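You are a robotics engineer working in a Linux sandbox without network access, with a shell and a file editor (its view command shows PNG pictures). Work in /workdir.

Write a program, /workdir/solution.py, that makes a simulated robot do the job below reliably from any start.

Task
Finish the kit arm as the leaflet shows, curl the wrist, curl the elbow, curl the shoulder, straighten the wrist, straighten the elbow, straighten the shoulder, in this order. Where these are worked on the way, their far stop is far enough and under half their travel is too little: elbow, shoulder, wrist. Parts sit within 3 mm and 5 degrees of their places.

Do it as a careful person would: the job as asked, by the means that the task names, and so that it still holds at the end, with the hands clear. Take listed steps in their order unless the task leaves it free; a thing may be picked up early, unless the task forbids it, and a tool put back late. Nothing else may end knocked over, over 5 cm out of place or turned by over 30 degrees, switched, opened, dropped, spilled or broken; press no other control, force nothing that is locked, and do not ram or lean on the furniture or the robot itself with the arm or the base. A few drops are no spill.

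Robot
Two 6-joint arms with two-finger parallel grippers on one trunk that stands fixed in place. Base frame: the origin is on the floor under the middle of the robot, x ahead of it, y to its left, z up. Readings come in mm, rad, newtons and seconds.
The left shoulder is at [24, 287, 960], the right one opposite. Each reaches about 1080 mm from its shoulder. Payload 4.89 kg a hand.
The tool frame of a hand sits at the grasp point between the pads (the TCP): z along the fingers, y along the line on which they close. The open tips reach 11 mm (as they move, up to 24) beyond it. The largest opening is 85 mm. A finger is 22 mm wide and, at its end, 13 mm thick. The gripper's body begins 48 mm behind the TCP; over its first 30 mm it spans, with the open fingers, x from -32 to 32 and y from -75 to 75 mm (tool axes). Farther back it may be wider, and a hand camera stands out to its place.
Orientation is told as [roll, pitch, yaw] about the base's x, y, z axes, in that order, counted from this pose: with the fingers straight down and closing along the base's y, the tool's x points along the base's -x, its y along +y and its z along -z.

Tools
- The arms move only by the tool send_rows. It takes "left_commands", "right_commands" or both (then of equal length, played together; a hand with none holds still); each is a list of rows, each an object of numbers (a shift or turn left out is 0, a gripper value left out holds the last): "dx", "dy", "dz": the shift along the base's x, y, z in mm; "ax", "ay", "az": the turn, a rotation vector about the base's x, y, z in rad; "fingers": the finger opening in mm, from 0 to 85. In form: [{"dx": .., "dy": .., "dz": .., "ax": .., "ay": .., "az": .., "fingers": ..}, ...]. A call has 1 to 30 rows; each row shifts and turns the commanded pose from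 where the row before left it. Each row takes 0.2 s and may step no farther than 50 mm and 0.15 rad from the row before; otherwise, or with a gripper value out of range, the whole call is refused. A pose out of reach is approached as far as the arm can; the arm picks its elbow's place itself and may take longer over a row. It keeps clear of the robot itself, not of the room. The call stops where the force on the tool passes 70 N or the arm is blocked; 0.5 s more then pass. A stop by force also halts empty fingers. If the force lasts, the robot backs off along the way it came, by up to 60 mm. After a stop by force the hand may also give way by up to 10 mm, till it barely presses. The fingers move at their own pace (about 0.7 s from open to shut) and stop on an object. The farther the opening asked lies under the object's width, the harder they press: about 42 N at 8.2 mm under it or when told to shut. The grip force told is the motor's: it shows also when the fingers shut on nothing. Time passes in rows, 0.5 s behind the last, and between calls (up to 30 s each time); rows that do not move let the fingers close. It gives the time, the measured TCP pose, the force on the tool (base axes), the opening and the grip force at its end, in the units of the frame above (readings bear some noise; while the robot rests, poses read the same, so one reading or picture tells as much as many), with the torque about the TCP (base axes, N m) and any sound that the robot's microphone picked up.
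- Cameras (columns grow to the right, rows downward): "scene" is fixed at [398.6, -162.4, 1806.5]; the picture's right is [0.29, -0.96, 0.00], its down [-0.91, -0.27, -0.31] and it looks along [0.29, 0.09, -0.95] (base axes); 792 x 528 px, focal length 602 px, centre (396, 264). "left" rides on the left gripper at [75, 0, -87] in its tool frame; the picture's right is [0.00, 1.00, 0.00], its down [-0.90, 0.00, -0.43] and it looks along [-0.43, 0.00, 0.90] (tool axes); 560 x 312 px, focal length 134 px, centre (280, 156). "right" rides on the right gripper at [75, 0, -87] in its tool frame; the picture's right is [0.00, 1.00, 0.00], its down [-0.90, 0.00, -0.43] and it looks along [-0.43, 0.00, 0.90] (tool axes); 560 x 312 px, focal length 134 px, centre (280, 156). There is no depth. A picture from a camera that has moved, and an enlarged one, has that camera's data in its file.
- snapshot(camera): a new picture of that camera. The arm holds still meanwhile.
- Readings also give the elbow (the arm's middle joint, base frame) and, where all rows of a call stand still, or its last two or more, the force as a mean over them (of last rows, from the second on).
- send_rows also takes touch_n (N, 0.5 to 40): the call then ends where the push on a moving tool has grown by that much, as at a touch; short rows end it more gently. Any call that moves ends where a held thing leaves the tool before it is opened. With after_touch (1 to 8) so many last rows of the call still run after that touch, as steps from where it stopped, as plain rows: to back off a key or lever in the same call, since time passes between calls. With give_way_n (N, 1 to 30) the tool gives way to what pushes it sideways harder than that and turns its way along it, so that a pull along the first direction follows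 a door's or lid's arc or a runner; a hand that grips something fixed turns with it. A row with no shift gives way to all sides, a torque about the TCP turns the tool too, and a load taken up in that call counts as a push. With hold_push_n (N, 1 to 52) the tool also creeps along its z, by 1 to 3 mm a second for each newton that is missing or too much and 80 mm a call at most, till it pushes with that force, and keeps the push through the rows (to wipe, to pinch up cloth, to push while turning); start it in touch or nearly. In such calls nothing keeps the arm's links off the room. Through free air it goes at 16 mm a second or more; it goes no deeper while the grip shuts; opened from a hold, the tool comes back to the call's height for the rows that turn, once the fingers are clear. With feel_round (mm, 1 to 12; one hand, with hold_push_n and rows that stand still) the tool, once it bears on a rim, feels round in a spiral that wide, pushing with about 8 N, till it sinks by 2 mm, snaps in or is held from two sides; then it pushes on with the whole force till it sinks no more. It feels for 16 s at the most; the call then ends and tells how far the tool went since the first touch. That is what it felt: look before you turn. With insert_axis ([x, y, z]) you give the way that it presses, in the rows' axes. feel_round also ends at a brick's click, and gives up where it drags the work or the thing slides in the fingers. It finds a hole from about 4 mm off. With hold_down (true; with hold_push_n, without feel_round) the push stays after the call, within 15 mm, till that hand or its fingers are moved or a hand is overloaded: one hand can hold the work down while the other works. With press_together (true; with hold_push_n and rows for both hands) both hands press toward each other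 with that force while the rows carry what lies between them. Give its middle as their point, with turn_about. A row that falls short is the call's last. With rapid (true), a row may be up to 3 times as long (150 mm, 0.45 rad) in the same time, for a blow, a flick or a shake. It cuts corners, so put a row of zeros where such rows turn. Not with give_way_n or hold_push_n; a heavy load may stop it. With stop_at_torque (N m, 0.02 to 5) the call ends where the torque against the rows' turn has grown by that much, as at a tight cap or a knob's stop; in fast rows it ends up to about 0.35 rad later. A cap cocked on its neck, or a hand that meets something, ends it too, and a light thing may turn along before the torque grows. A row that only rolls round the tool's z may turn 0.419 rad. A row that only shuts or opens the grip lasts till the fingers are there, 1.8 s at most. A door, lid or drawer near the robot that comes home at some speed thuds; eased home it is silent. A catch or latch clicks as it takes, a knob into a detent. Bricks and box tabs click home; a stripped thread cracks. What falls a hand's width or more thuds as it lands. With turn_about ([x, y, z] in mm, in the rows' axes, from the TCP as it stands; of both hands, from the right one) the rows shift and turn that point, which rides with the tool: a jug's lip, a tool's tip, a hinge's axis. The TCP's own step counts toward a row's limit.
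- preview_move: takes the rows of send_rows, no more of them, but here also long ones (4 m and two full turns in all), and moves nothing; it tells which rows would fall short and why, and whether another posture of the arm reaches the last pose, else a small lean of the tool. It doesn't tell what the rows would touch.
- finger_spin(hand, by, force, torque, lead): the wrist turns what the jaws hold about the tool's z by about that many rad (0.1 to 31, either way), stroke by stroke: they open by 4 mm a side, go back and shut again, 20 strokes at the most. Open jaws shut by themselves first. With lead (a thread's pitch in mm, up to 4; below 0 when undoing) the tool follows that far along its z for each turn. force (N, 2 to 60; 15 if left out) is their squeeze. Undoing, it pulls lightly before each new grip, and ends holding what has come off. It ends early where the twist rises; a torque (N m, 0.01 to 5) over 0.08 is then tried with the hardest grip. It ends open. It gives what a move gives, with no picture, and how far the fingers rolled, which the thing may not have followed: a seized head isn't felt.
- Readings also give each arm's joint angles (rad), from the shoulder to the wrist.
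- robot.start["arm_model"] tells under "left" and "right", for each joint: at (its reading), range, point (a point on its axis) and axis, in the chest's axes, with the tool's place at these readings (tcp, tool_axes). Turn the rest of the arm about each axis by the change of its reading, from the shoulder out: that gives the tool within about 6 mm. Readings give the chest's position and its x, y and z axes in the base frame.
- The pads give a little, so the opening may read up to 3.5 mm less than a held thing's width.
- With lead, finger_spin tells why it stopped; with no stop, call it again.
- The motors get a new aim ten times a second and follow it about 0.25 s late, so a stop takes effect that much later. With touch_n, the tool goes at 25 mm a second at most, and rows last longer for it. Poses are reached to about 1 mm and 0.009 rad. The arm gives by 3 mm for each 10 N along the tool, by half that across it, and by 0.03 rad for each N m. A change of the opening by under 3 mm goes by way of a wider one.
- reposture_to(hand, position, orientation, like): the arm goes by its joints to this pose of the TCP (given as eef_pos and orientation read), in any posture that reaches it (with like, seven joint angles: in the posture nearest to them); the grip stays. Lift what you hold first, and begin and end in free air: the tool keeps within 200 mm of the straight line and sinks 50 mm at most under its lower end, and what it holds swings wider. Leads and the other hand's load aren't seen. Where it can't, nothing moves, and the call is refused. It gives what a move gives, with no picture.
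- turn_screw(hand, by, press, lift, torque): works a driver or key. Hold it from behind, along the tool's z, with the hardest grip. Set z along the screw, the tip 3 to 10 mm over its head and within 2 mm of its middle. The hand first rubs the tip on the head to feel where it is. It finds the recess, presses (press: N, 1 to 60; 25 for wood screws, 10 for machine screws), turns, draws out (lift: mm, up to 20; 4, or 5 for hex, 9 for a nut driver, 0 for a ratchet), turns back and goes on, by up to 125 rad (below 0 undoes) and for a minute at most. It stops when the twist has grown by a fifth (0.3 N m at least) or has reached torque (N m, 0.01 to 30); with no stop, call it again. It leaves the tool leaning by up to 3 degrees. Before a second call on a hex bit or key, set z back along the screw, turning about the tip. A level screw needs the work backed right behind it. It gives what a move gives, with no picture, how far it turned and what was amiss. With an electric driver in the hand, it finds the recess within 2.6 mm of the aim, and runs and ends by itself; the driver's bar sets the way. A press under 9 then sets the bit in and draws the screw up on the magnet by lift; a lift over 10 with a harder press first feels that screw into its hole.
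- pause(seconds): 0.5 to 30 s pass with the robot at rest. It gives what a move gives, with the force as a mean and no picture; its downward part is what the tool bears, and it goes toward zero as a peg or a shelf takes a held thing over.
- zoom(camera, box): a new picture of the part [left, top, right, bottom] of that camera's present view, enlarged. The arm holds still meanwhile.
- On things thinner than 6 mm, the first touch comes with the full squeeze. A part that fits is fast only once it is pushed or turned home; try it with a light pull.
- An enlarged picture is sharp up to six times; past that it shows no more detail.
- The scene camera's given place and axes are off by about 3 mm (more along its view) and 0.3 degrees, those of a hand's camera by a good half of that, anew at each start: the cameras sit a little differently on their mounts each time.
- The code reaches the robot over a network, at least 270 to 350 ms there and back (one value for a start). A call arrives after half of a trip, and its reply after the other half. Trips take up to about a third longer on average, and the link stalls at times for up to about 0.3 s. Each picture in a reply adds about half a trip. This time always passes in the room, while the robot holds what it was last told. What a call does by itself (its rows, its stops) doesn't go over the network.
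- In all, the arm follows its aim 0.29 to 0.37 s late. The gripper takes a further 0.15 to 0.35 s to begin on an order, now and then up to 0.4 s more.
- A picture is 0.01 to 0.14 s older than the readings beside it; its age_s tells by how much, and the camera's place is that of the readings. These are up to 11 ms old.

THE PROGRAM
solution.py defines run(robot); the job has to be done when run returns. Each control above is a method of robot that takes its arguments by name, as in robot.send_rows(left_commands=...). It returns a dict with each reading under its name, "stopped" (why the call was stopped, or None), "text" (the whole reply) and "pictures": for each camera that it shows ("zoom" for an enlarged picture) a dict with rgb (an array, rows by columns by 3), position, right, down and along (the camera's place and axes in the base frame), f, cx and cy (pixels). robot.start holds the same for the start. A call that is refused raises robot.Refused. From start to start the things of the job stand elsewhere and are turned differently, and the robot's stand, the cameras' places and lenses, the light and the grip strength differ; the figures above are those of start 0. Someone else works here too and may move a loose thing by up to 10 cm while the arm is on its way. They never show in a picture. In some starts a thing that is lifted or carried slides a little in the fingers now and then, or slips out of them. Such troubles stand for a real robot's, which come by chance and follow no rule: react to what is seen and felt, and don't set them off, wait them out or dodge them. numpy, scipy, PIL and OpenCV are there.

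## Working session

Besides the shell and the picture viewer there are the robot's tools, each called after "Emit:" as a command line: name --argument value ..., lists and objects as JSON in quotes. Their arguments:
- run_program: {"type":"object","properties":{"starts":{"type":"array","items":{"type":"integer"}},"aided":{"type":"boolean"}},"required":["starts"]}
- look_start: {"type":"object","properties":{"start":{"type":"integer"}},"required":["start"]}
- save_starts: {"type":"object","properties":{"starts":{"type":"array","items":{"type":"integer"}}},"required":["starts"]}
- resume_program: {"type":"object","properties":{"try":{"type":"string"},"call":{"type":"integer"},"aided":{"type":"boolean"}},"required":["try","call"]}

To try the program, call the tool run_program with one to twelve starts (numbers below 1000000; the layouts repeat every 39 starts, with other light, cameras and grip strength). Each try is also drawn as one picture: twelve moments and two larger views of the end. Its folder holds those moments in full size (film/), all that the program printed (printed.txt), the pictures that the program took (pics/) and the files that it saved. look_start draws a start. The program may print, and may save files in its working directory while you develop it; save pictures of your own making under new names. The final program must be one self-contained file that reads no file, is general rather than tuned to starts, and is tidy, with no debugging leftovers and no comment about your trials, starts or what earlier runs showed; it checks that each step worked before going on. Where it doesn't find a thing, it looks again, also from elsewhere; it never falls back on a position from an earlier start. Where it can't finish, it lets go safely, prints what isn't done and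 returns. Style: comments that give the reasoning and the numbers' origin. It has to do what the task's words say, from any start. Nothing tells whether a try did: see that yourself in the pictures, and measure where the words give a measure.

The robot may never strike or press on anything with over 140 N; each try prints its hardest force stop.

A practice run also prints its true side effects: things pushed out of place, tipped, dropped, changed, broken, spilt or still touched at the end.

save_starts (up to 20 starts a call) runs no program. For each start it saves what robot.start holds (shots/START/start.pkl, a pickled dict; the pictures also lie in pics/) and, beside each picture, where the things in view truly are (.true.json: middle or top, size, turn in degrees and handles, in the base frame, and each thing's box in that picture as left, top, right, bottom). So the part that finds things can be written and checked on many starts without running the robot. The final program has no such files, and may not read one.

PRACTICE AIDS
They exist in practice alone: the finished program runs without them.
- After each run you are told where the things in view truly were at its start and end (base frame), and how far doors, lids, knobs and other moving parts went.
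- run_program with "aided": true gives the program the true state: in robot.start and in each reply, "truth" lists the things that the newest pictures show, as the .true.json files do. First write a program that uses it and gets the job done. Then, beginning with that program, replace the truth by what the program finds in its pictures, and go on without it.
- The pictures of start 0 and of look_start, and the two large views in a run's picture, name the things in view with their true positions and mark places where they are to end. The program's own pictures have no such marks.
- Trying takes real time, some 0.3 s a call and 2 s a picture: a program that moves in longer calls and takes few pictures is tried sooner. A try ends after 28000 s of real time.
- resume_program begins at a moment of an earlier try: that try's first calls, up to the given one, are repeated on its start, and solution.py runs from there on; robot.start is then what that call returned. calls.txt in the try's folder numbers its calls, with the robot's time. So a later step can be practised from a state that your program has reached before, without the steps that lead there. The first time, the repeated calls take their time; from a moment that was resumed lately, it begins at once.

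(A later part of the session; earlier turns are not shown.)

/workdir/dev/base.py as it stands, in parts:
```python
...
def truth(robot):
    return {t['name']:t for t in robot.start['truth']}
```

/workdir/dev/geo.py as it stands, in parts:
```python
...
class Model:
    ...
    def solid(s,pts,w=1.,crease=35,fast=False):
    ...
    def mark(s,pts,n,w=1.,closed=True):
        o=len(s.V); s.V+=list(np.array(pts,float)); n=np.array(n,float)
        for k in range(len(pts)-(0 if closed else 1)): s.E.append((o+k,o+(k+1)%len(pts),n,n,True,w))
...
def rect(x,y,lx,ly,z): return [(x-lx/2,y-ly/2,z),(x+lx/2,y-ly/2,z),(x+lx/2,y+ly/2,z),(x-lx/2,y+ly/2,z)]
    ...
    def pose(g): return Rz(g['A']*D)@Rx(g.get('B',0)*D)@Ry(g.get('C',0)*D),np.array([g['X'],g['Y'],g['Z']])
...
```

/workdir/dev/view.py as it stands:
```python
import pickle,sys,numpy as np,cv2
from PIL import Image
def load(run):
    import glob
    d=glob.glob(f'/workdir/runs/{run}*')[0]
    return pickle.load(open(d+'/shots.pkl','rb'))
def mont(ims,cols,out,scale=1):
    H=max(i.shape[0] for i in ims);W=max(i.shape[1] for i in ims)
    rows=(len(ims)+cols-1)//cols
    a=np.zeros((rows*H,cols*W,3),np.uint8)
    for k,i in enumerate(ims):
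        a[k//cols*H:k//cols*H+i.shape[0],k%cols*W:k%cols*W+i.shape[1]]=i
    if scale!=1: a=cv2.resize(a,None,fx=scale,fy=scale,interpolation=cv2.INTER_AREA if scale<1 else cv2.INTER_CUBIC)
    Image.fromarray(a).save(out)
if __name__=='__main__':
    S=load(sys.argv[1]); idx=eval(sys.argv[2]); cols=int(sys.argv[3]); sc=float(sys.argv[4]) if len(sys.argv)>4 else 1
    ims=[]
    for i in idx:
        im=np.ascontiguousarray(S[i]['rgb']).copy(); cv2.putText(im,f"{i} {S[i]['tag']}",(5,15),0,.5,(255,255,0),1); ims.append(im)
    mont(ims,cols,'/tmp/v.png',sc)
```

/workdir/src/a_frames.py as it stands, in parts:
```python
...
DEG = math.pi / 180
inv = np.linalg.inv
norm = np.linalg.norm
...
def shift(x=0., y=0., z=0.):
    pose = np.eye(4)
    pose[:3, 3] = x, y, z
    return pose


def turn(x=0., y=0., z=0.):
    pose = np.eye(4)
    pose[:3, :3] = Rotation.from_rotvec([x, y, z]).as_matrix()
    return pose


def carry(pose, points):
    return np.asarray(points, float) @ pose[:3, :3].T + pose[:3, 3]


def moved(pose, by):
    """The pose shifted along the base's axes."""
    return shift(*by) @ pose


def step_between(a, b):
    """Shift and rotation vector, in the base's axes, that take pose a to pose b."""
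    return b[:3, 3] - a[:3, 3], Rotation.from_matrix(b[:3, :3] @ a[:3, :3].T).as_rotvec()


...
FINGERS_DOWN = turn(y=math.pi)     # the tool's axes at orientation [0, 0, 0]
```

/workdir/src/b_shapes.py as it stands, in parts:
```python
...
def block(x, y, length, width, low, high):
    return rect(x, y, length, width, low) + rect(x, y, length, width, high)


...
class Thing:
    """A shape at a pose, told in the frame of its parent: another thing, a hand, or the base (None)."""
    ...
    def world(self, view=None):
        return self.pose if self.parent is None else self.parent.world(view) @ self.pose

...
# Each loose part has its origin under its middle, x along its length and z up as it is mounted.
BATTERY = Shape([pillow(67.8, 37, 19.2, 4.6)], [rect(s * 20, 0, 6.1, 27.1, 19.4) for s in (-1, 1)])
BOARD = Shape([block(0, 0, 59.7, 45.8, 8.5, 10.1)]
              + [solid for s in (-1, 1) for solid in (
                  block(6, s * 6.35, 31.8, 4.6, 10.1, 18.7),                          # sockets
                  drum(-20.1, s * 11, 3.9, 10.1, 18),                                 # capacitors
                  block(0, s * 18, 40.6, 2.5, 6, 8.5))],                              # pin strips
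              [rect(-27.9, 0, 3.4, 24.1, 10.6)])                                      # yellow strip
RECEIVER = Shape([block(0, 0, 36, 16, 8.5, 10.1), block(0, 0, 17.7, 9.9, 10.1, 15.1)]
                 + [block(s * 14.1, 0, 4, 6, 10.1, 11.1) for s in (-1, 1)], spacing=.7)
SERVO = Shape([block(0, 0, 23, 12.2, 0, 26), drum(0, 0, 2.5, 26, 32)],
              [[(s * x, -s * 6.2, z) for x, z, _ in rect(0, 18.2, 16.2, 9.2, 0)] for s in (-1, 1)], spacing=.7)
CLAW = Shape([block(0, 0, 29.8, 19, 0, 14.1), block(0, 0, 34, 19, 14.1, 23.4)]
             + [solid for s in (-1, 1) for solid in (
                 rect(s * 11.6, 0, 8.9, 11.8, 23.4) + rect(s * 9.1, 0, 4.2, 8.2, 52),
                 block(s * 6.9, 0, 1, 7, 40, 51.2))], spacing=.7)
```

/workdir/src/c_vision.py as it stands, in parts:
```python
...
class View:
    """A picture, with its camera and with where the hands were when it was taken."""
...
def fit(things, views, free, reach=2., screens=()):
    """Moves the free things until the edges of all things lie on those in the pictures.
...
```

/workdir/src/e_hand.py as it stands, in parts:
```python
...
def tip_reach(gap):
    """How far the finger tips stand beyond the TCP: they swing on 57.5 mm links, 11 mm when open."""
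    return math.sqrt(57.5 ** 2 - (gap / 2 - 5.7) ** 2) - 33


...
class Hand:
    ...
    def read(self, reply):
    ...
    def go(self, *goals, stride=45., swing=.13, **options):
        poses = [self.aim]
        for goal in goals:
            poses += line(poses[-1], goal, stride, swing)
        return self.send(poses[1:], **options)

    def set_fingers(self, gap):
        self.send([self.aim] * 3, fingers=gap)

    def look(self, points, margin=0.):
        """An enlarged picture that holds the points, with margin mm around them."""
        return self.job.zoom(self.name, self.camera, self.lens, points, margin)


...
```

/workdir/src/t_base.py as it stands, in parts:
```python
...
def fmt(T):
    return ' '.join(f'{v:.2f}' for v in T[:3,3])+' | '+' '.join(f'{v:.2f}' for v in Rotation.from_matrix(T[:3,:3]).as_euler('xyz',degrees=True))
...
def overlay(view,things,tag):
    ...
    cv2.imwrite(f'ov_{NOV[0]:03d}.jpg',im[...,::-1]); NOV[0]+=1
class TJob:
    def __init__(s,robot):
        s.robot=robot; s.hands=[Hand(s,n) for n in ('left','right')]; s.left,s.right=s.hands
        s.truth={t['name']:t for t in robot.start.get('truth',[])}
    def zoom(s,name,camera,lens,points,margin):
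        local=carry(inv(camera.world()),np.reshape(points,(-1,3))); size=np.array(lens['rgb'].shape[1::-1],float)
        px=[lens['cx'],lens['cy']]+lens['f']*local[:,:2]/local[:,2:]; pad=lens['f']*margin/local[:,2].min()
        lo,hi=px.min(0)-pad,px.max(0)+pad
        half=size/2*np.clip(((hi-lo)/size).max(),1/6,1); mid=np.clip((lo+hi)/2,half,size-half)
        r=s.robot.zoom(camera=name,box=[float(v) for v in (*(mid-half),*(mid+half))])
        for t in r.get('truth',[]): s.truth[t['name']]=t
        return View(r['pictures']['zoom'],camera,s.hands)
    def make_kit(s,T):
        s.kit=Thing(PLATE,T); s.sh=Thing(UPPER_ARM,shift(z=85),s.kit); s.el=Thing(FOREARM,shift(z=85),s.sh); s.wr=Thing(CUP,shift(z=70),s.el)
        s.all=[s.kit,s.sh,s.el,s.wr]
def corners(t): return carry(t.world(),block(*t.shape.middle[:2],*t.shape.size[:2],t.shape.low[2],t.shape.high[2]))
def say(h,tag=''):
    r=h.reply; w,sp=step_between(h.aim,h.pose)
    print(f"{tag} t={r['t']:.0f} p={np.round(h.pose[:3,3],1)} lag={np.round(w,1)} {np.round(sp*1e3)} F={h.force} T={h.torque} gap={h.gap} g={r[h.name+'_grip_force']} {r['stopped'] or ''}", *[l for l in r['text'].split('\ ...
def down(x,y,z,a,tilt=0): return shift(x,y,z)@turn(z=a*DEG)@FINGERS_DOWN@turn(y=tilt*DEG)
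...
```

View /tmp/v.png

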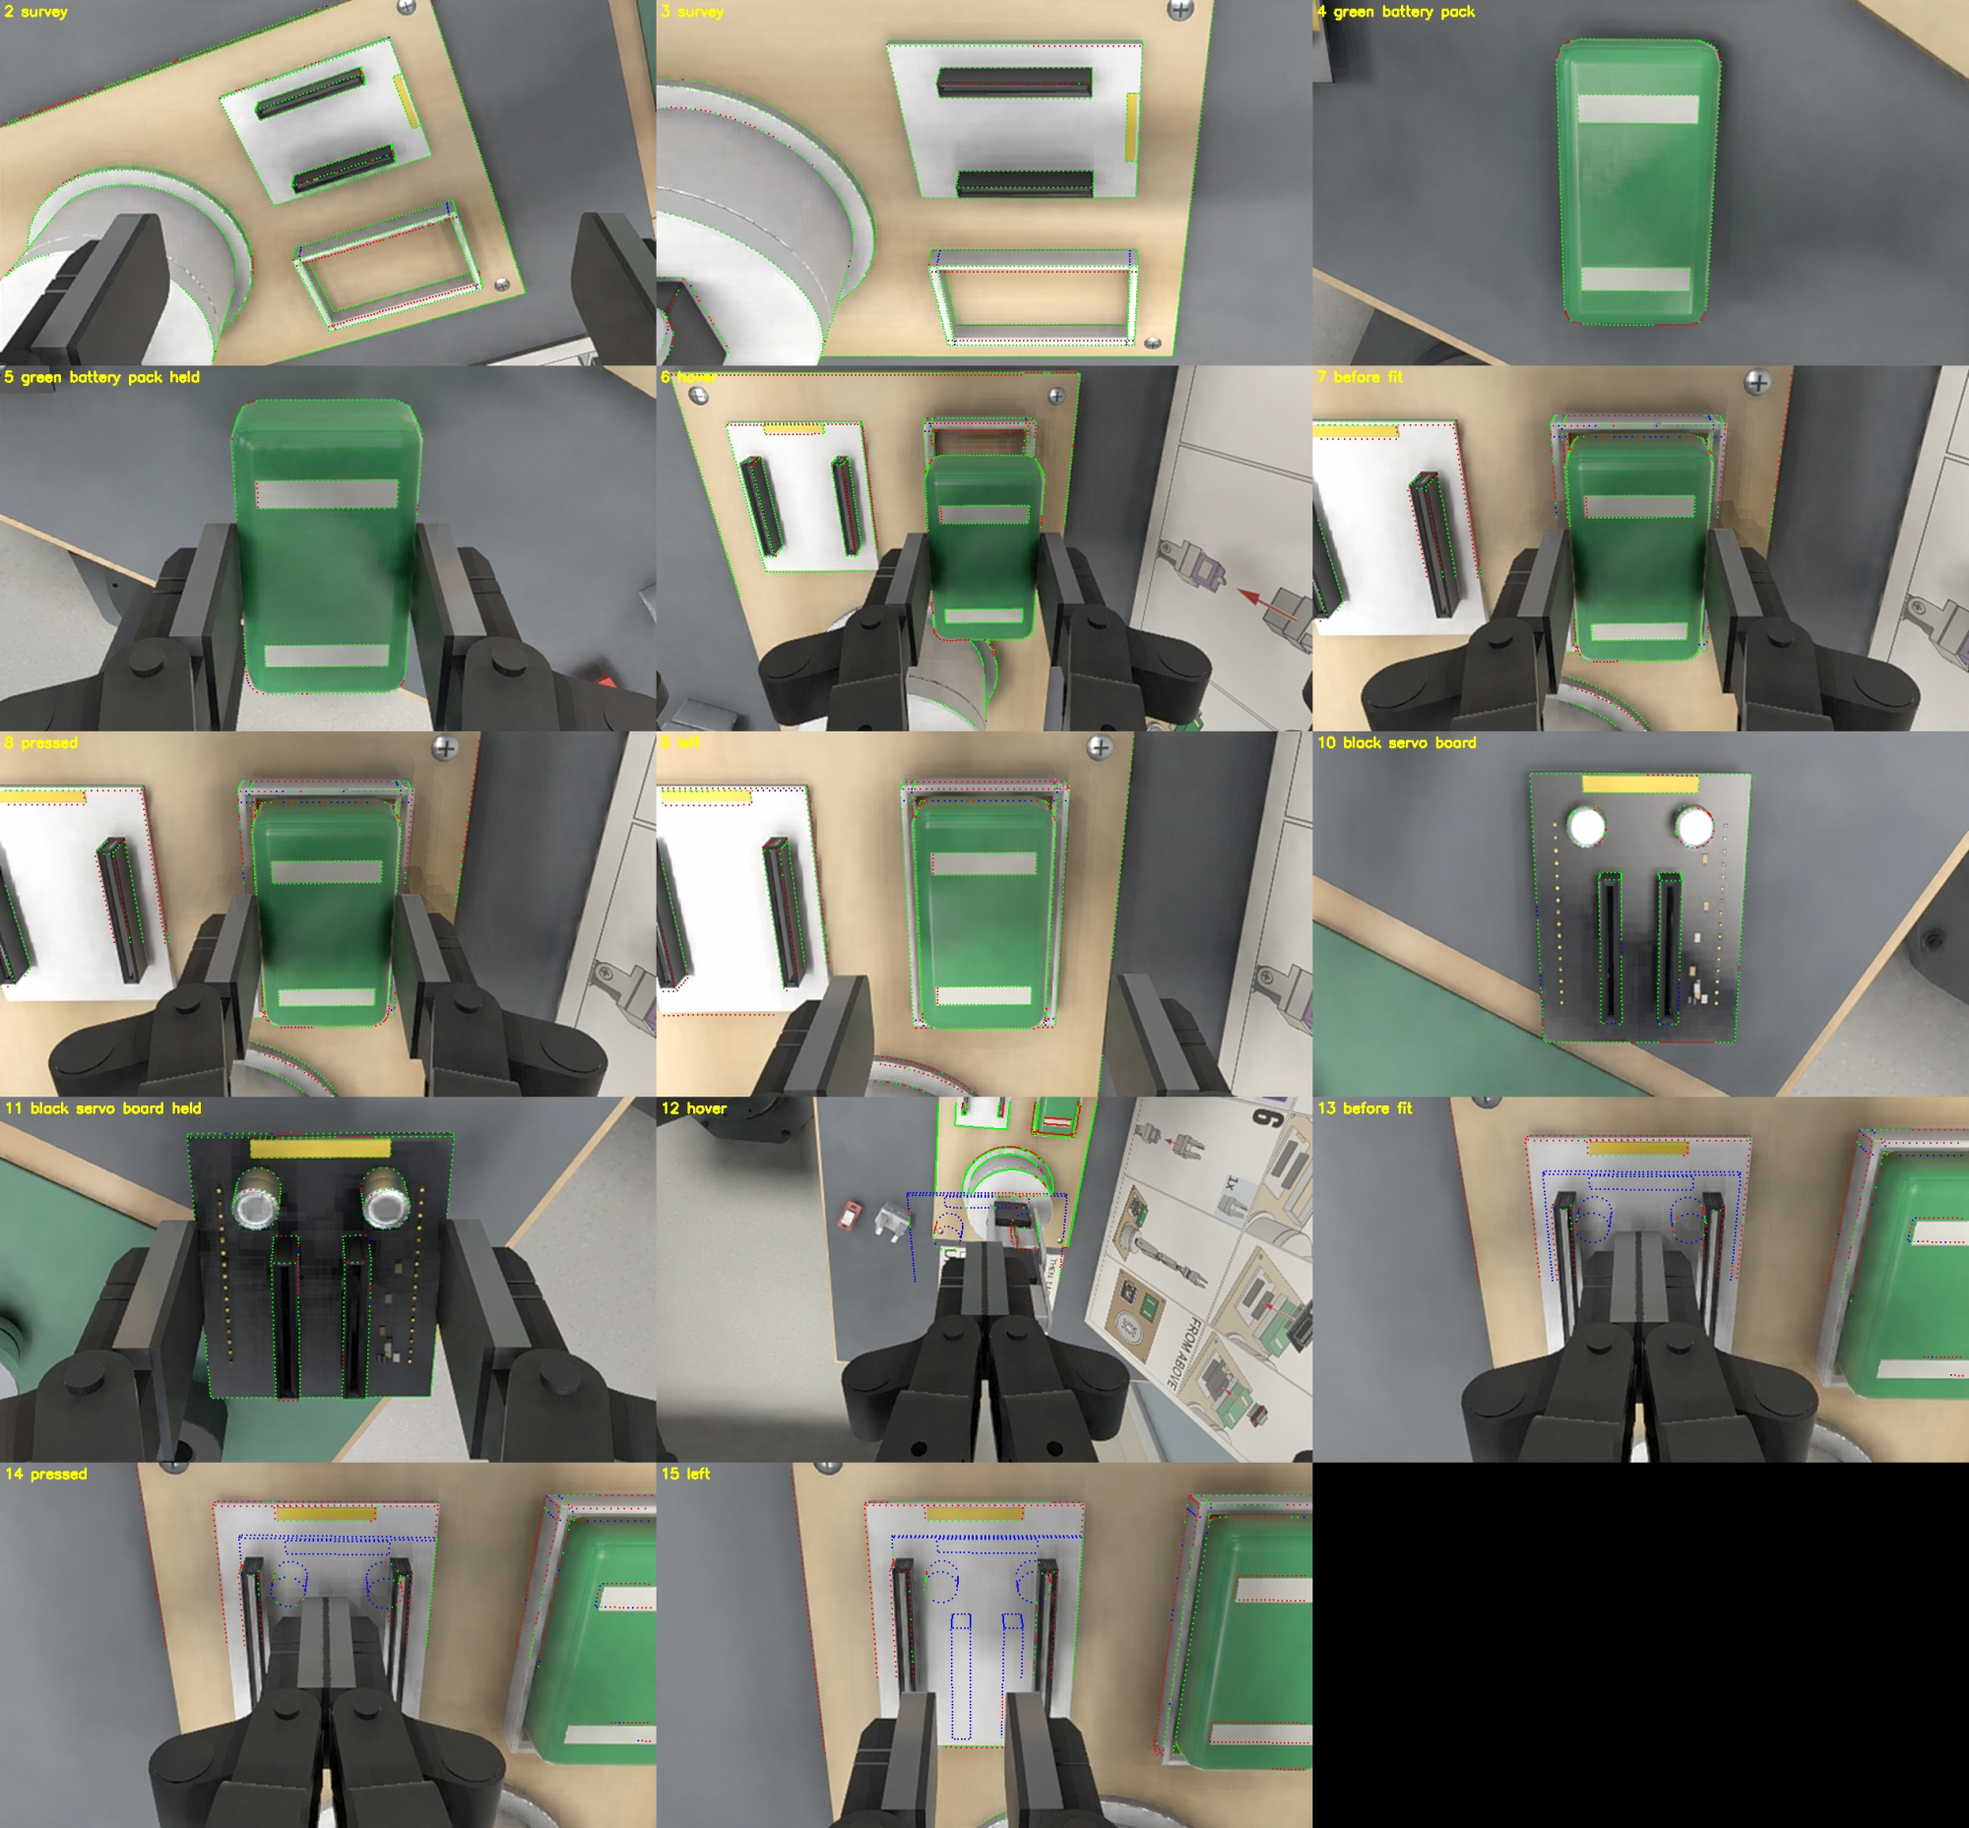

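```bash
cd /workdir; sed -n 56,72p runs/009_start12/calls.txt; ls runs/009_start12/film
```

```text
56 101.4 s send_rows
57 104.9 s send_rows
58 105.2 s zoom
59 107.0 s send_rows
60 109.0 s send_rows
61 111.2 s send_rows
62 112.7 s send_rows
63 113.0 s zoom
64 120.4 s send_rows
65 122.9 s send_rows
66 123.3 s zoom
67 131.3 s send_rows
68 132.6 s send_rows
69 133.8 s send_rows
70 135.1 s send_rows
71 136.3 s send_rows
72 137.6 s send_rows
00_0s.png
01_15s.png
02_30s.png
03_49s.png
04_61s.png
05_74s.png
06_92s.png
07_107s.png
08_121s.png
09_139s.png
10_155s.png
11_169s.png
```

View /workdir/runs/009_start12/film.png

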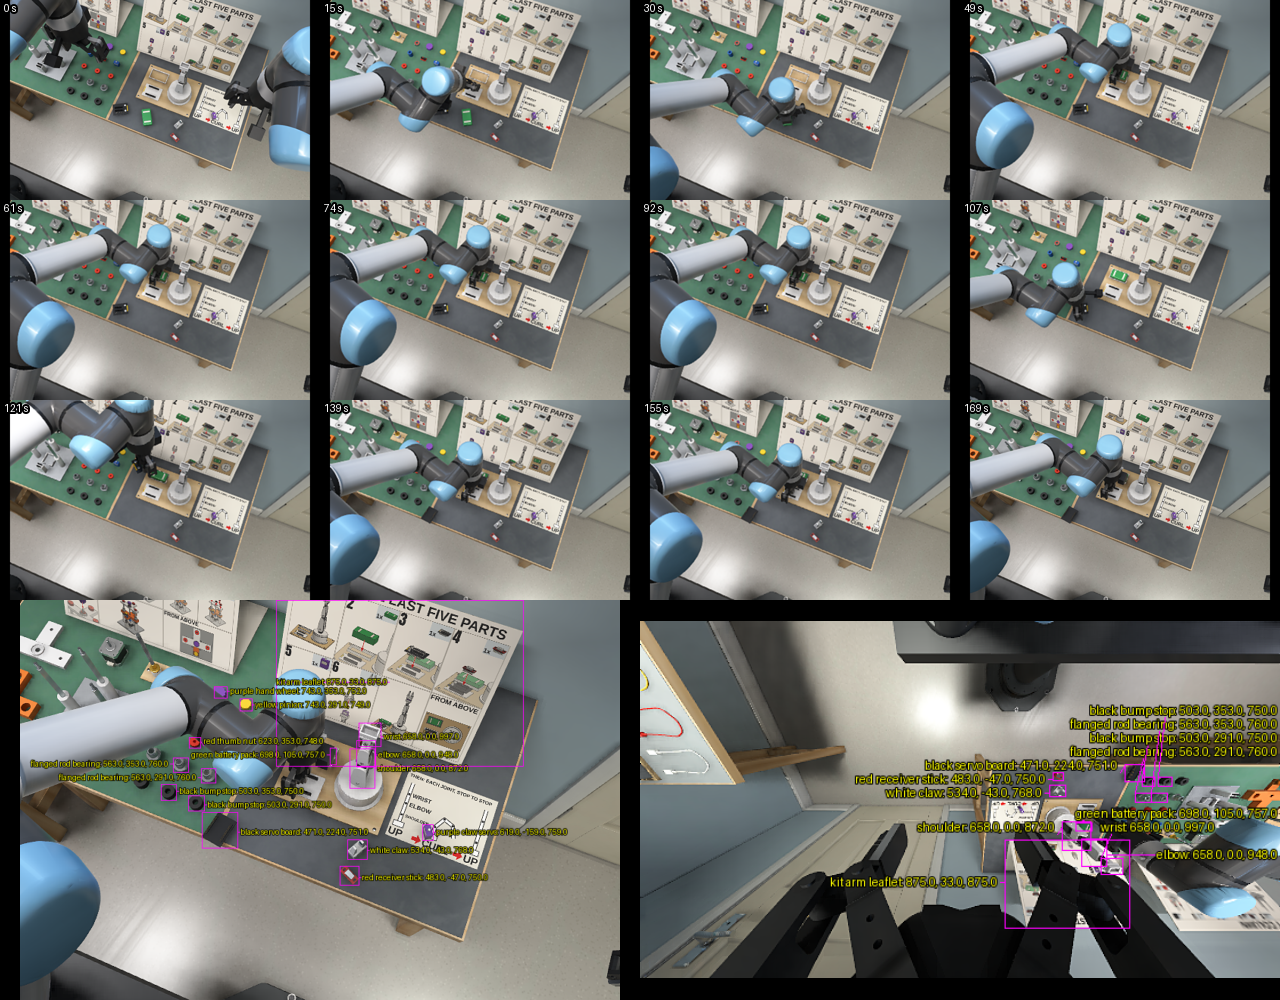

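```bash
cd /workdir/src; python3 - <<'E'
s=open('t_base.py').read()
s=s.replace("""class TJob:
    def __init__(s,robot):
        s.robot=robot;""","""VIEWS=[]
def keep(v,tag=''):
    VIEWS.append(dict(rgb=v.rgb,f=v.focal,cx=v.centre[0],cy=v.centre[1],cam=getattr(v.camera.parent,'name','scene'),campose=v.camera.pose,tools={h.name:p for h,p in v.tools.items()},gaps={h.name:h.gap for h in v.tools},tag=tag))
    pickle.dump(VIEWS,open('views.pkl','wb')); return v
class TJob:
    def __init__(s,robot):
        if robot.start.get('t',1)>0:
            r=dict(robot.pause(seconds=.5)); r['pictures']={n:robot.snapshot(camera=n)['pictures'][n] for n in ('left','right')}
            r['truth']=robot.snapshot(camera='scene').get('truth',[]); robot.start=r
        s.robot=robot;""")
s=s.replace("return View(r['pictures']['zoom'],camera,s.hands)","return keep(View(r['pictures']['zoom'],camera,s.hands))")
s=s.replace("('t:','left_','right_','chest')","('t:','left_','right_','chest','left joints','right joints')")
open('t_base.py','w').write(s)
E
cat > t2.py <<'E'
def run(robot):
    j=TJob(robot); h=j.left
    h.camera.pose=shift(78.1,-.5,-91.8)@turn(y=-25.5*DEG)@turn(z=90*DEG)
    part=Thing(BOARD,shift(-1.8,0,27.8)@turn(y=math.pi),h)
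    for k in range(14):
        v=h.look(corners(part),5); sh=fit([part],[v],{part:(2,2,2,4,4,4)},2); overlay(v,[part],'held'); print('seen in hand',fmt(part.pose),sh[part])
        if k<7: h.go(moved(h.aim,[0,0,40]))
        else: h.go(h.aim@turn(z=.3))
        say(h)
        if h.gap<20: break
    print(h.reply['text'])
E
cat a_frames.py b_shapes.py c_vision.py e_hand.py t_base.py t2.py > ../solution.py
```

```text
(no output)
```

Emit:
resume_program --try "009_start12" --call 63 --aided true

```text
start 12: the program ran to its end; ended at 144 s after 32 calls; force stops 0; side effects: kit board is still touched; picture: runs/010_start12/film.png
truly, at the start (base frame, mm): green battery pack middle [517.0, 83.0, 751.0], turned -150.0 degrees; black servo board middle [508.0, 194.0, 751.0], turned 120.0 degrees; red receiver stick middle [483.0, -47.0, 750.0], turned 65.0 degrees; purple claw servo middle [619.0, -159.0, 759.0], turned 32.0 degrees; white claw middle [534.0, -43.0, 768.0], turned -27.0 degrees; wrist middle [658.0, 0.0, 997.0], turned to 0.0 degrees (shut 0.0, open 50.0); elbow middle [658.0, 0.0, 948.0], turned to 0.0 degrees (shut 0.0, open 80.0); shoulder middle [658.0, 0.0, 872.0], turned to 0.0 degrees (shut 0.0, open 30.0); flanged rod bearing middle [563.0, 291.0, 760.0], turned -90.0 degrees; black bump stop middle [503.0, 291.0, 750.0], turned -90.0 degrees; flanged rod bearing middle [563.0, 353.0, 760.0], turned -90.0 degrees; black bump stop middle [503.0, 353.0, 750.0], turned -90.0 degrees
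truly, at the end (base frame, mm): green battery pack middle [697.0, 105.0, 757.0], turned -90.0 degrees; black servo board middle [513.0, 194.0, 1071.0], turned -1.0 degrees; red receiver stick middle [483.0, -47.0, 750.0], turned 65.0 degrees; purple claw servo middle [619.0, -159.0, 759.0], turned 32.0 degrees; white claw middle [534.0, -43.0, 768.0], turned -27.0 degrees; wrist middle [658.0, 0.0, 997.0], turned to 0.0 degrees (shut 0.0, open 50.0); elbow middle [658.0, 0.0, 948.0], turned to 0.0 degrees (shut 0.0, open 80.0); shoulder middle [658.0, 0.0, 872.0], turned to 0.0 degrees (shut 0.0, open 30.0); flanged rod bearing middle [563.0, 291.0, 760.0], turned -90.0 degrees; black bump stop middle [503.0, 291.0, 750.0], turned -90.0 degrees; flanged rod bearing middle [563.0, 353.0, 760.0], turned -90.0 degrees; red thumb nut middle [623.0, 291.0, 748.0], turned 90.0 degrees; black bump stop middle [503.0, 353.0, 750.0], turned -90.0 degrees; blue micro servo middle [683.0, 291.0, 758.0], turned -90.0 degrees; red thumb nut middle [623.0, 353.0, 748.0], turned 90.0 degrees; flanged rod bearing middle [563.0, 415.0, 760.0], turned -90.0 degrees
truly, parts that move: wrist turns from 0 (shut) to 50 (open) degrees: 0 at the start, 0 to 0 on the way, 0 at the end; elbow turns from 0 (shut) to 80 (open) degrees: 0 at the start, 0 to 0 on the way, 0 at the end; shoulder turns from 0 (shut) to 30 (open) degrees: 0 at the start, 0 to 0 on the way, 0 at the end
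.17 27.39 | 179.99 -0.02 179.87 0.785171667781714
 t=126 p=[ 508.6  189.4 1051.4] lag=[-1.  -4.7  1.3] [ 0. -1.  0.] F=[-0.1  0.3  0.8] T=[-0.03 -0.03 -0.02] gap=46.0 g=32.1 
seen in hand -2.57 0.17 27.41 | -179.98 0.01 179.87 0.8137913137407973
 t=128 p=[ 507.5  191.7 1089. ] lag=[-2.1 -2.4 -1.1] [0. 0. 0.] F=[ 0.8 -0.3 -0.3] T=[-0.02 -0.04  0.  ] gap=46.0 g=31.3 
seen in hand -2.60 0.17 27.41 | -179.97 -0.01 179.86 0.8075070790384108
 t=130 p=[ 509.8  193.3 1089.3] lag=[ 0.2 -0.8 -0.8] [-1.  0.  3.] F=[-0.4 -0.1 -0.6] T=[ 0.03 -0.05  0.01] gap=46.0 g=31.7 
seen in hand -2.52 0.18 27.35 | -179.94 0.02 179.87 0.8011288389423084
 t=132 p=[ 510.   194.3 1089.9] lag=[ 0.4  0.2 -0.2] [8. 2. 1.] F=[-0.3  0.  -0.3] T=[-0.01  0.02  0.  ] gap=46.0 g=31.6 
seen in hand -2.52 0.21 27.32 | -179.95 -0.08 179.84 0.7524331551794082
 t=135 p=[ 511.3  193.8 1090.6] lag=[ 1.7 -0.3  0.5] [8. 2. 4.] F=[-0.4  0.9 -0.5] T=[ 0.   -0.02  0.03] gap=46.0 g=31.0 
seen in hand -2.58 0.18 27.39 | 179.91 -0.06 179.89 0.7805637182826852
 t=137 p=[ 509.9  193.6 1090. ] lag=[ 0.3 -0.5 -0.1] [ 6. -2.  0.] F=[-0.2 -0.1 -1.1] T=[-0.01  0.01  0.  ] gap=46.0 g=31.3 
seen in hand -2.53 0.18 27.32 | 179.93 -0.04 179.88 0.7849605145851808
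 t=139 p=[ 510.5  194.4 1089.7] lag=[ 0.9  0.3 -0.4] [ 4. -1.  2.] F=[0.7 1.2 0.4] T=[ 0.04 -0.02 -0.01] gap=46.0 g=31.4 
seen in hand -2.54 0.19 27.31 | 179.99 -0.03 179.91 0.7687963751891437
 t=142 p=[ 510.5  194.4 1089.7] lag=[ 0.9  0.3 -0.4] [ 2. -3.  4.] F=[-0.2 -0.4  0.3] T=[ 0.    0.03 -0.01] gap=46.0 g=32.5 
seen in hand -2.58 0.21 27.40 | -179.92 0.03 179.88 0.785460983803242
 t=144 p=[ 510.5  194.3 1089.5] lag=[ 0.9  0.2 -0.6] [ 1. -2.  5.] F=[ 0.3 -0.6 -0.4] T=[-0.03 -0.03  0.01] gap=46.0 g=31.4 
t: 144.2
left_eef_pos: [510.5, 194.3, 1089.5]
left_orientation: [0.0, -0.005, -0.009]
left_wrist_force: [0.3, -0.6, -0.4]
left_ft_torque: [-0.03, -0.03, 0.01]
left_finger_gap: 46.0
left_grip_force: 31.4
left_joint angles: [0.195, -0.009, 0.0, 1.717, 1.716, 1.573, 0.187]
left_elbow: [53.9, 415.0, 1385.4]
right_eef_pos: [397.9, -398.7, 1200.1]
right_orientation: [0.0, 0.0, 0.0]
right_wrist_force: [-0.5, -0.3, -0.3]
right_ft_torque: [-0.04, 0.04, 0.0]
right_finger_gap: 85.1
right_grip_force: 0.1
right_joint angles: [-0.344, -0.412, 0.0, 1.744, 1.332, 1.571, -0.344]
right_elbow: [-97.7, -356.1, 1350.7]
left joints allow a turn about the tool's z of: [3.142, -2.793]
chest position: [0.0, 0.1, 959.8]
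chest axes: [[1.0, 0.0, 0.0], [0.0, 1.0, 0.0], [0.0, 0.0, 1.0]]
```

```bash
cd /workdir; head -16 runs/010_start12/printed.txt | cut -c1-150
```

```text
seen in hand -2.51 0.18 27.31 | 179.95 -0.08 179.90 0.7397247699102717
 t=116 p=[508.9 195.6 849.5] lag=[-0.7  1.5 -0.6] [0. 0. 0.] F=[-0.8 -0.4 -0.3] T=[0.02 0.   0.02] gap=46.0 g=31.7 
seen in hand -2.53 0.16 27.29 | 179.97 -0.03 179.92 0.7741583910698359
 t=118 p=[509.9 193.1 889.7] lag=[ 0.3 -1.  -0.4] [0. 0. 0.] F=[-0.2  0.5  0.6] T=[-0.01 -0.05  0.  ] gap=46.0 g=31.5 
seen in hand -2.49 0.18 27.30 | -179.94 0.03 179.89 0.8011816286838543
 t=120 p=[508.3 194.3 930.7] lag=[-1.3  0.2  0.6] [0. 0. 0.] F=[0.7 0.4 0.6] T=[ 0.02 -0.05 -0.03] gap=46.0 g=31.7 
seen in hand -2.56 0.18 27.34 | -179.93 -0.04 179.87 0.7754170957325854
 t=122 p=[509.1 195.6 970.4] lag=[-0.5  1.5  0.3] [0. 0. 0.] F=[-1.2  0.6  0.6] T=[-0.02  0.01 -0.01] gap=46.0 g=31.6 
seen in hand -2.53 0.17 27.35 | -179.94 0.00 179.88 0.8097361049531184
 t=124 p=[ 508.4  193.4 1008.3] lag=[-1.2 -0.7 -1.8] [2. 1. 0.] F=[-0.1  0.3  0.1] T=[-0.03  0.02 -0.01] gap=46.0 g=31.7 
seen in hand -2.60 0.17 27.39 | 179.99 -0.02 179.87 0.785171667781714
 t=126 p=[ 508.6  189.4 1051.4] lag=[-1.  -4.7  1.3] [ 0. -1.  0.] F=[-0.1  0.3  0.8] T=[-0.03 -0.03 -0.02] gap=46.0 g=32.1 
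seen in hand -2.57 0.17 27.41 | -179.98 0.01 179.87 0.8137913137407973
 t=128 p=[ 507.5  191.7 1089. ] lag=[-2.1 -2.4 -1.1] [0. 0. 0.] F=[ 0.8 -0.3 -0.3] T=[-0.02 -0.04  0.  ] gap=46.0 g=31.3 
seen in hand -2.60 0.17 27.41 | -179.97 -0.01 179.86 0.8075070790384108
 t=130 p=[ 509.8  193.3 1089.3] lag=[ 0.2 -0.8 -0.8] [-1.  0.  3.] F=[-0.4 -0.1 -0.6] T=[ 0.03 -0.05  0.01] gap=46.0 g=31.7 
```

```bash
cd /workdir; python3 - <<'E'
import sys; sys.path.insert(0,'dev')
from view import *
ims=[np.array(Image.open(f'runs/009_start12/film/{n}.png').convert('RGB')) for n in ('08_121s','09_139s')]
print(ims[0].shape)
H,W=ims[0].shape[:2]
mont([i[:int(H*.8),int(W*.2):int(W*.75)] for i in ims],2,'/tmp/v.png',1600/(1.1*W))
E
```

```text
(400, 640, 3)
```

View /tmp/v.png

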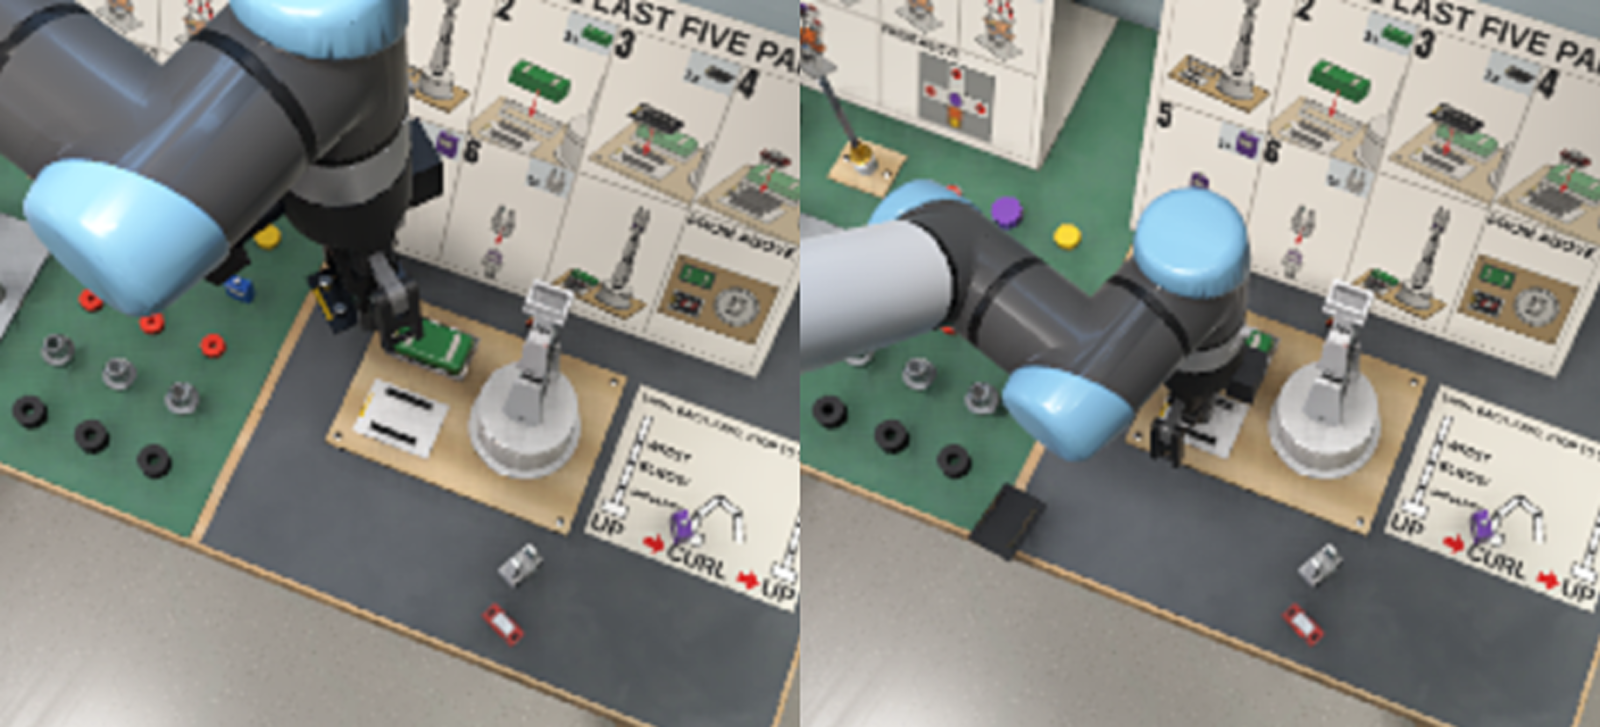

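```bash
cd /workdir/dev; cat > g7.py <<'E'
from geo import *
import itertools
a=25.5*D
def conv(S):
    o=[]
    for p in S:
        if p['cam']=='scene': continue
        q=dict(p); t,R=p['tool']; q.update(position=t+R@[75,0,-87.6],right=R@[0,1,0],down=R@[-np.cos(a),0,-np.sin(a)],along=R@[-np.sin(a),0,np.cos(a)]); o.append(q)
    return o
S5=conv(load('005'))
he=dict(left0=-0.72,left1=-0.9,left2=-5.08,left3=1.6,left4=0.55,left5=0.5)
def pillow(length, width, height, r):
    ball = np.array([v for v in itertools.product((0, .42, 1), repeat=3) if max(v) == 1])
    core = np.array([length, width, height]) / 2 - r
    corner = core + r * ball / np.linalg.norm(ball, axis=1)[:, None]
    return np.unique(np.vstack([corner * signs for signs in itertools.product((-1, 1), repeat=3)]),axis=0,return_index=True) and np.vstack([corner * signs for signs in itertools.product((-1, 1), repeat=3)]) + [0, 0, height / 2]
def battery(g):
    m=Model()
    m.solid(pillow(g['lx'],g['ly'],g['h'],np.array([g['rx'],g['ry'],g['rz']])),crease=100)
    for s in (-1,1): m.mark(rect(s*g['sx'],0,g['slx'],g['sly'],g['sz']),[0,0,1])
    return m
G=dict(X=516.7,Y=83,Z=742.2,A=-150.5,lx=68,ly=37,h=19,rx=4,ry=4,rz=4,sx=20,slx=6,sly=27,sz=19.2,**he)
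G=fit(battery,G,{k:1 for k in G if k[:4] not in('left','Z')},S5[:9],[1,1,.7,.5,.5,.4,.4,.3],step=.8,out='/tmp/v.png',scale=1.2)
E
python3 g7.py
```

```text
X=516.54(0.01) Y=82.97(0.01) A=-150.39(0.03) lx=67.91(0.05) ly=37.12(0.04) h=18.89(0.04) rx=5.22(0.11) ry=6.13(0.11) rz=4.83(0.10) sx=20.05(0.01) slx=6.13(0.02) sly=27.18(0.05) sz=19.08(0.02)
median res px 0.31716232266352423 n 3798
```

View /tmp/v.png

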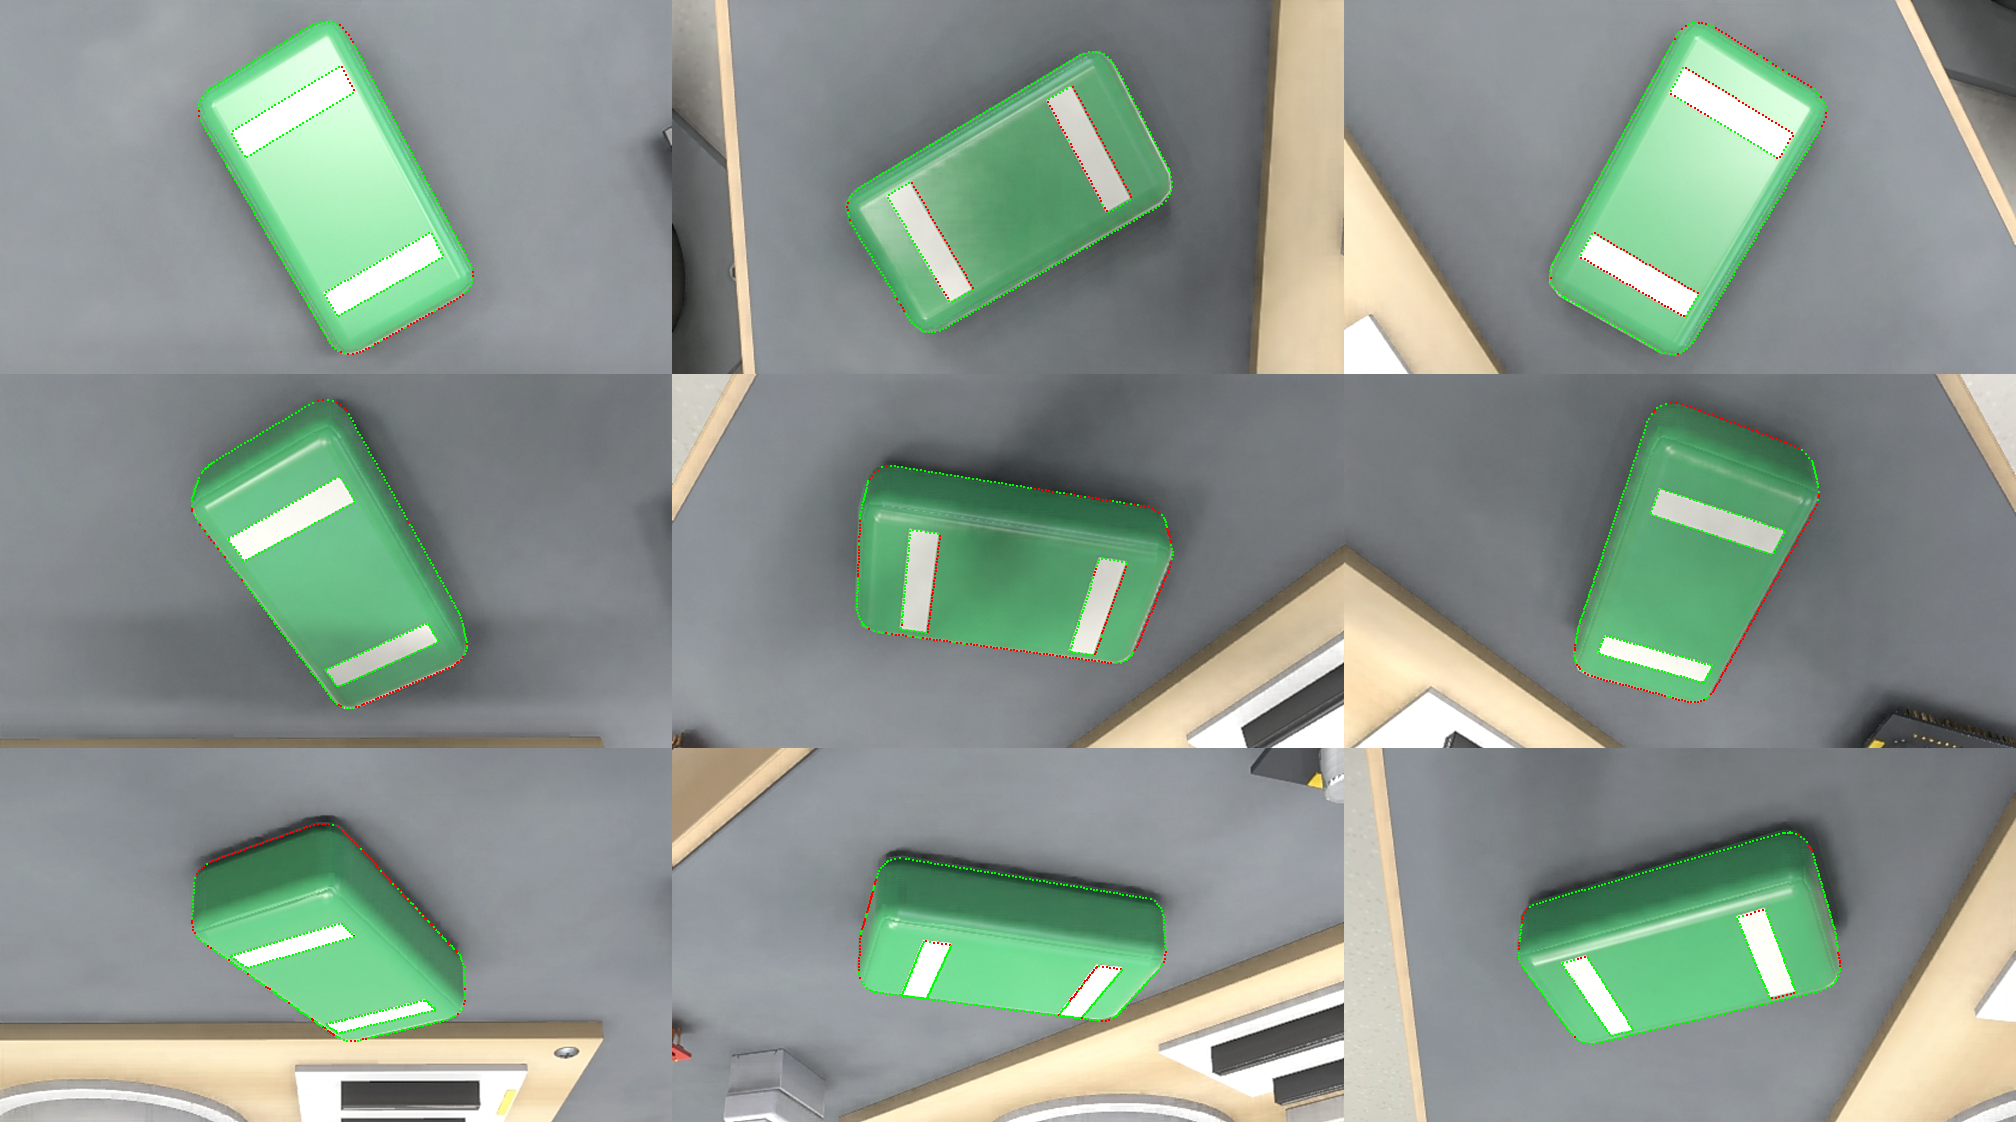

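```bash
cd /workdir/src; sed -i 's/pillow(67.8, 37, 19.2, 4.6)\], \[rect(s \* 20, 0, 6.1, 27.1, 19.4)/pillow(68, 37, 19, 5.3)], [rect(s * 20, 0, 6.1, 27.15, 19.2)/' b_shapes.py; grep -n BATTERY b_shapes.py
cat > t3.py <<'E'
def pick(j,h,shape,name,grip,opening,via=()):
    t=j.truth[name]; part=Thing(shape,shift(*t['centre'][:2],742.3)@turn(z=t['yaw']*DEG))
    G=part.pose@grip
    h.go(*via,G@shift(-40,0,-90),G@shift(-40,0,-70),fingers=opening)
    v=h.look(corners(part),8); sh=fit([part],[v],{part:(3,3,.3,0,0,3)},2.5); overlay(v,[part],name); print(name,fmt(part.pose),sh[part])
    G=part.pose@grip
    h.go(G@shift(z=-45),stride=20); h.go(G@shift(z=-5),touch_n=8,stride=10); settle(h,G,.7,3,3); say(h,'down')
    h.set_fingers(0); say(h,'shut')
    part.pose=inv(h.pose)@part.pose; part.parent=h; print('expected in hand',fmt(part.pose))
    h.go(moved(h.aim,[0,0,45]),stride=20)
    v=h.look(corners(part),5); sh=fit([part],[v],{part:(2,2,2,2,2,2)},2); overlay(v,[part],name+' held'); print('seen in hand',fmt(part.pose),sh[part])
    return part
def settle(h,goal,tol=.3,tries=8,dims=2):
    for k in range(tries):
        w,sp=step_between(h.pose,goal)
        if norm(w[:dims])<tol and norm(sp)<.006: break
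        h.go(moved(turn(*sp*(norm(sp)>.004))@shift(*-h.aim[:3,3])@h.aim,h.aim[:3,3]+w*.7))
    w,sp=step_between(goal,h.pose); print('settled',k,np.round(w,2),np.round(sp*1e3))
def place(j,h,part,host,local,hover,via,free,fmax=32):
    seat=lambda: host.world()@local
    G=seat()@inv(part.pose)
    r=h.go(*via,moved(G,[0,0,hover+20]),stride=30); say(h,'over')
    if h.gap<3: print('LOST'); return False
    v=h.look(np.vstack([corners(part),carry(seat(),[[0,0,0]])]),25); sh=fit([part]+j.all,[v],{part:(2,2,2,2,2,2),**free},1.5); overlay(v,[part]+j.all,'hover'); print('seen in hand',fmt(part.pose),sh[part],'seat',fmt(seat()))
    G=seat()@inv(part.pose)
    h.go(moved(G,[0,0,hover]),stride=5); settle(h,moved(G,[0,0,hover]))
    for k in range(24):
        h.go(moved(h.aim,[0,0,-1.5 if h.force[2]<8 else -3])); say(h,'rel '+fmt(inv(seat())@part.world()))
        if h.force[2]>fmax: break
    v=h.look(corners(part),15); sh=fit([part]+j.all,[v],{part:(2,2,2,2,2,2),**free},1.5); overlay(v,[part]+j.all,'pressed'); print('pressed rel seat',fmt(inv(seat())@part.world()),sh[part])
    z0=h.pose[2,3]
    h.go(moved(h.aim,[0,0,z0-h.aim[2,3]]),stride=4)
    for k in range(3):
        h.go(moved(h.aim,[0,0,1.5])); say(h,'pull '+fmt(inv(seat())@part.world()))
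        if h.force[2]<-4: break
    h.go(moved(h.aim,[0,0,z0-h.aim[2,3]-2]),stride=3); say(h,'back')
    part.pose=inv(host.world())@part.world(); part.parent=host
    h.set_fingers(h.gap+14)
    h.go(moved(h.aim,[0,0,50]),stride=20)
    v=h.look(corners(part),15); sh=fit([part]+j.all,[v],{part:(2,2,2,2,2,2),**free},2); overlay(v,[part]+j.all,'left'); print('left rel seat',fmt(inv(seat())@part.world()),sh[part])
    j.all.append(part); return True
def survey(j,h,poses):
    vs=[]
    for T in poses:
        h.go(T); vs.append(h.look(carry(j.kit.world(),block(0,70,160,180,6,20))))
    sh=fit(j.all,vs,{j.kit:(3,3,2,0,0,1),h.camera:(3,3,4,.3,.3,.3)},4)
    print('survey',fmt(j.kit.pose),'cam',fmt(h.camera.pose),np.round(list(sh.values()),2))
    for v in vs: overlay(v,j.all,'survey')
def run(robot):
    j=TJob(robot); h=j.left
    j.make_kit(shift(658,0,742)); K=j.kit
    j.right.go(down(400,-400,1200,0))
    P=[down(560,90,1060,0),down(545,90,870,80),down(560,100,850,0,-35),down(545,90,870,-80)]
    survey(j,h,P)
    up=lambda z,a=0: shift(z=z)@turn(z=a*DEG)@FINGERS_DOWN
    kf={K:(1,1,1,.1,.1,.3)}
    b=pick(j,h,BOARD,'black servo board',up(5+tip_reach(46),0),64,[down(520,150,870,0)])
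    ok=place(j,h,b,K,shift(-35,105,12.1)@turn(z=-90*DEG),9,[down(520,180,815,0),down(540,150,815,-90)],kf)
    if ok:
        r=pick(j,h,RECEIVER,'red receiver stick',up(6.5+tip_reach(16),180),28,[down(540,100,880,-90)])
        place(j,h,r,b,shift(6,0,12.6),9,[moved(h.aim,[0,0,25]),down(520,99,840,-90)],kf)
    h.go(down(520,100,1100,-45),down(400,400,1200,0)); h=j.right
    survey(j,h,P)
    wf={K:(1,1,1,.1,.1,.3),j.wr:(0,0,0,1,0,0)}
    s=pick(j,h,SERVO,'purple claw servo',up(13+tip_reach(12),0),30,[down(500,0,900,0),down(560,-150,900,0)])
    if not place(j,h,s,j.wr,shift(z=17.5)@turn(z=90*DEG),12,[down(619,-120,1070,90)],wf,25): return
    c=pick(j,h,CLAW,'white claw',up(13+tip_reach(19),0),36,[down(540,-60,1100,0)])
    place(j,h,c,s,shift(z=14)@turn(z=math.pi),20,[down(550,-43,1100,-90)],wf,25)
E
cat a_frames.py b_shapes.py c_vision.py e_hand.py t_base.py t3.py > ../solution.py
```

```text
122:BATTERY = Shape([pillow(68, 37, 19, 5.3)], [rect(s * 20, 0, 6.1, 27.15, 19.2) for s in (-1, 1)])
```

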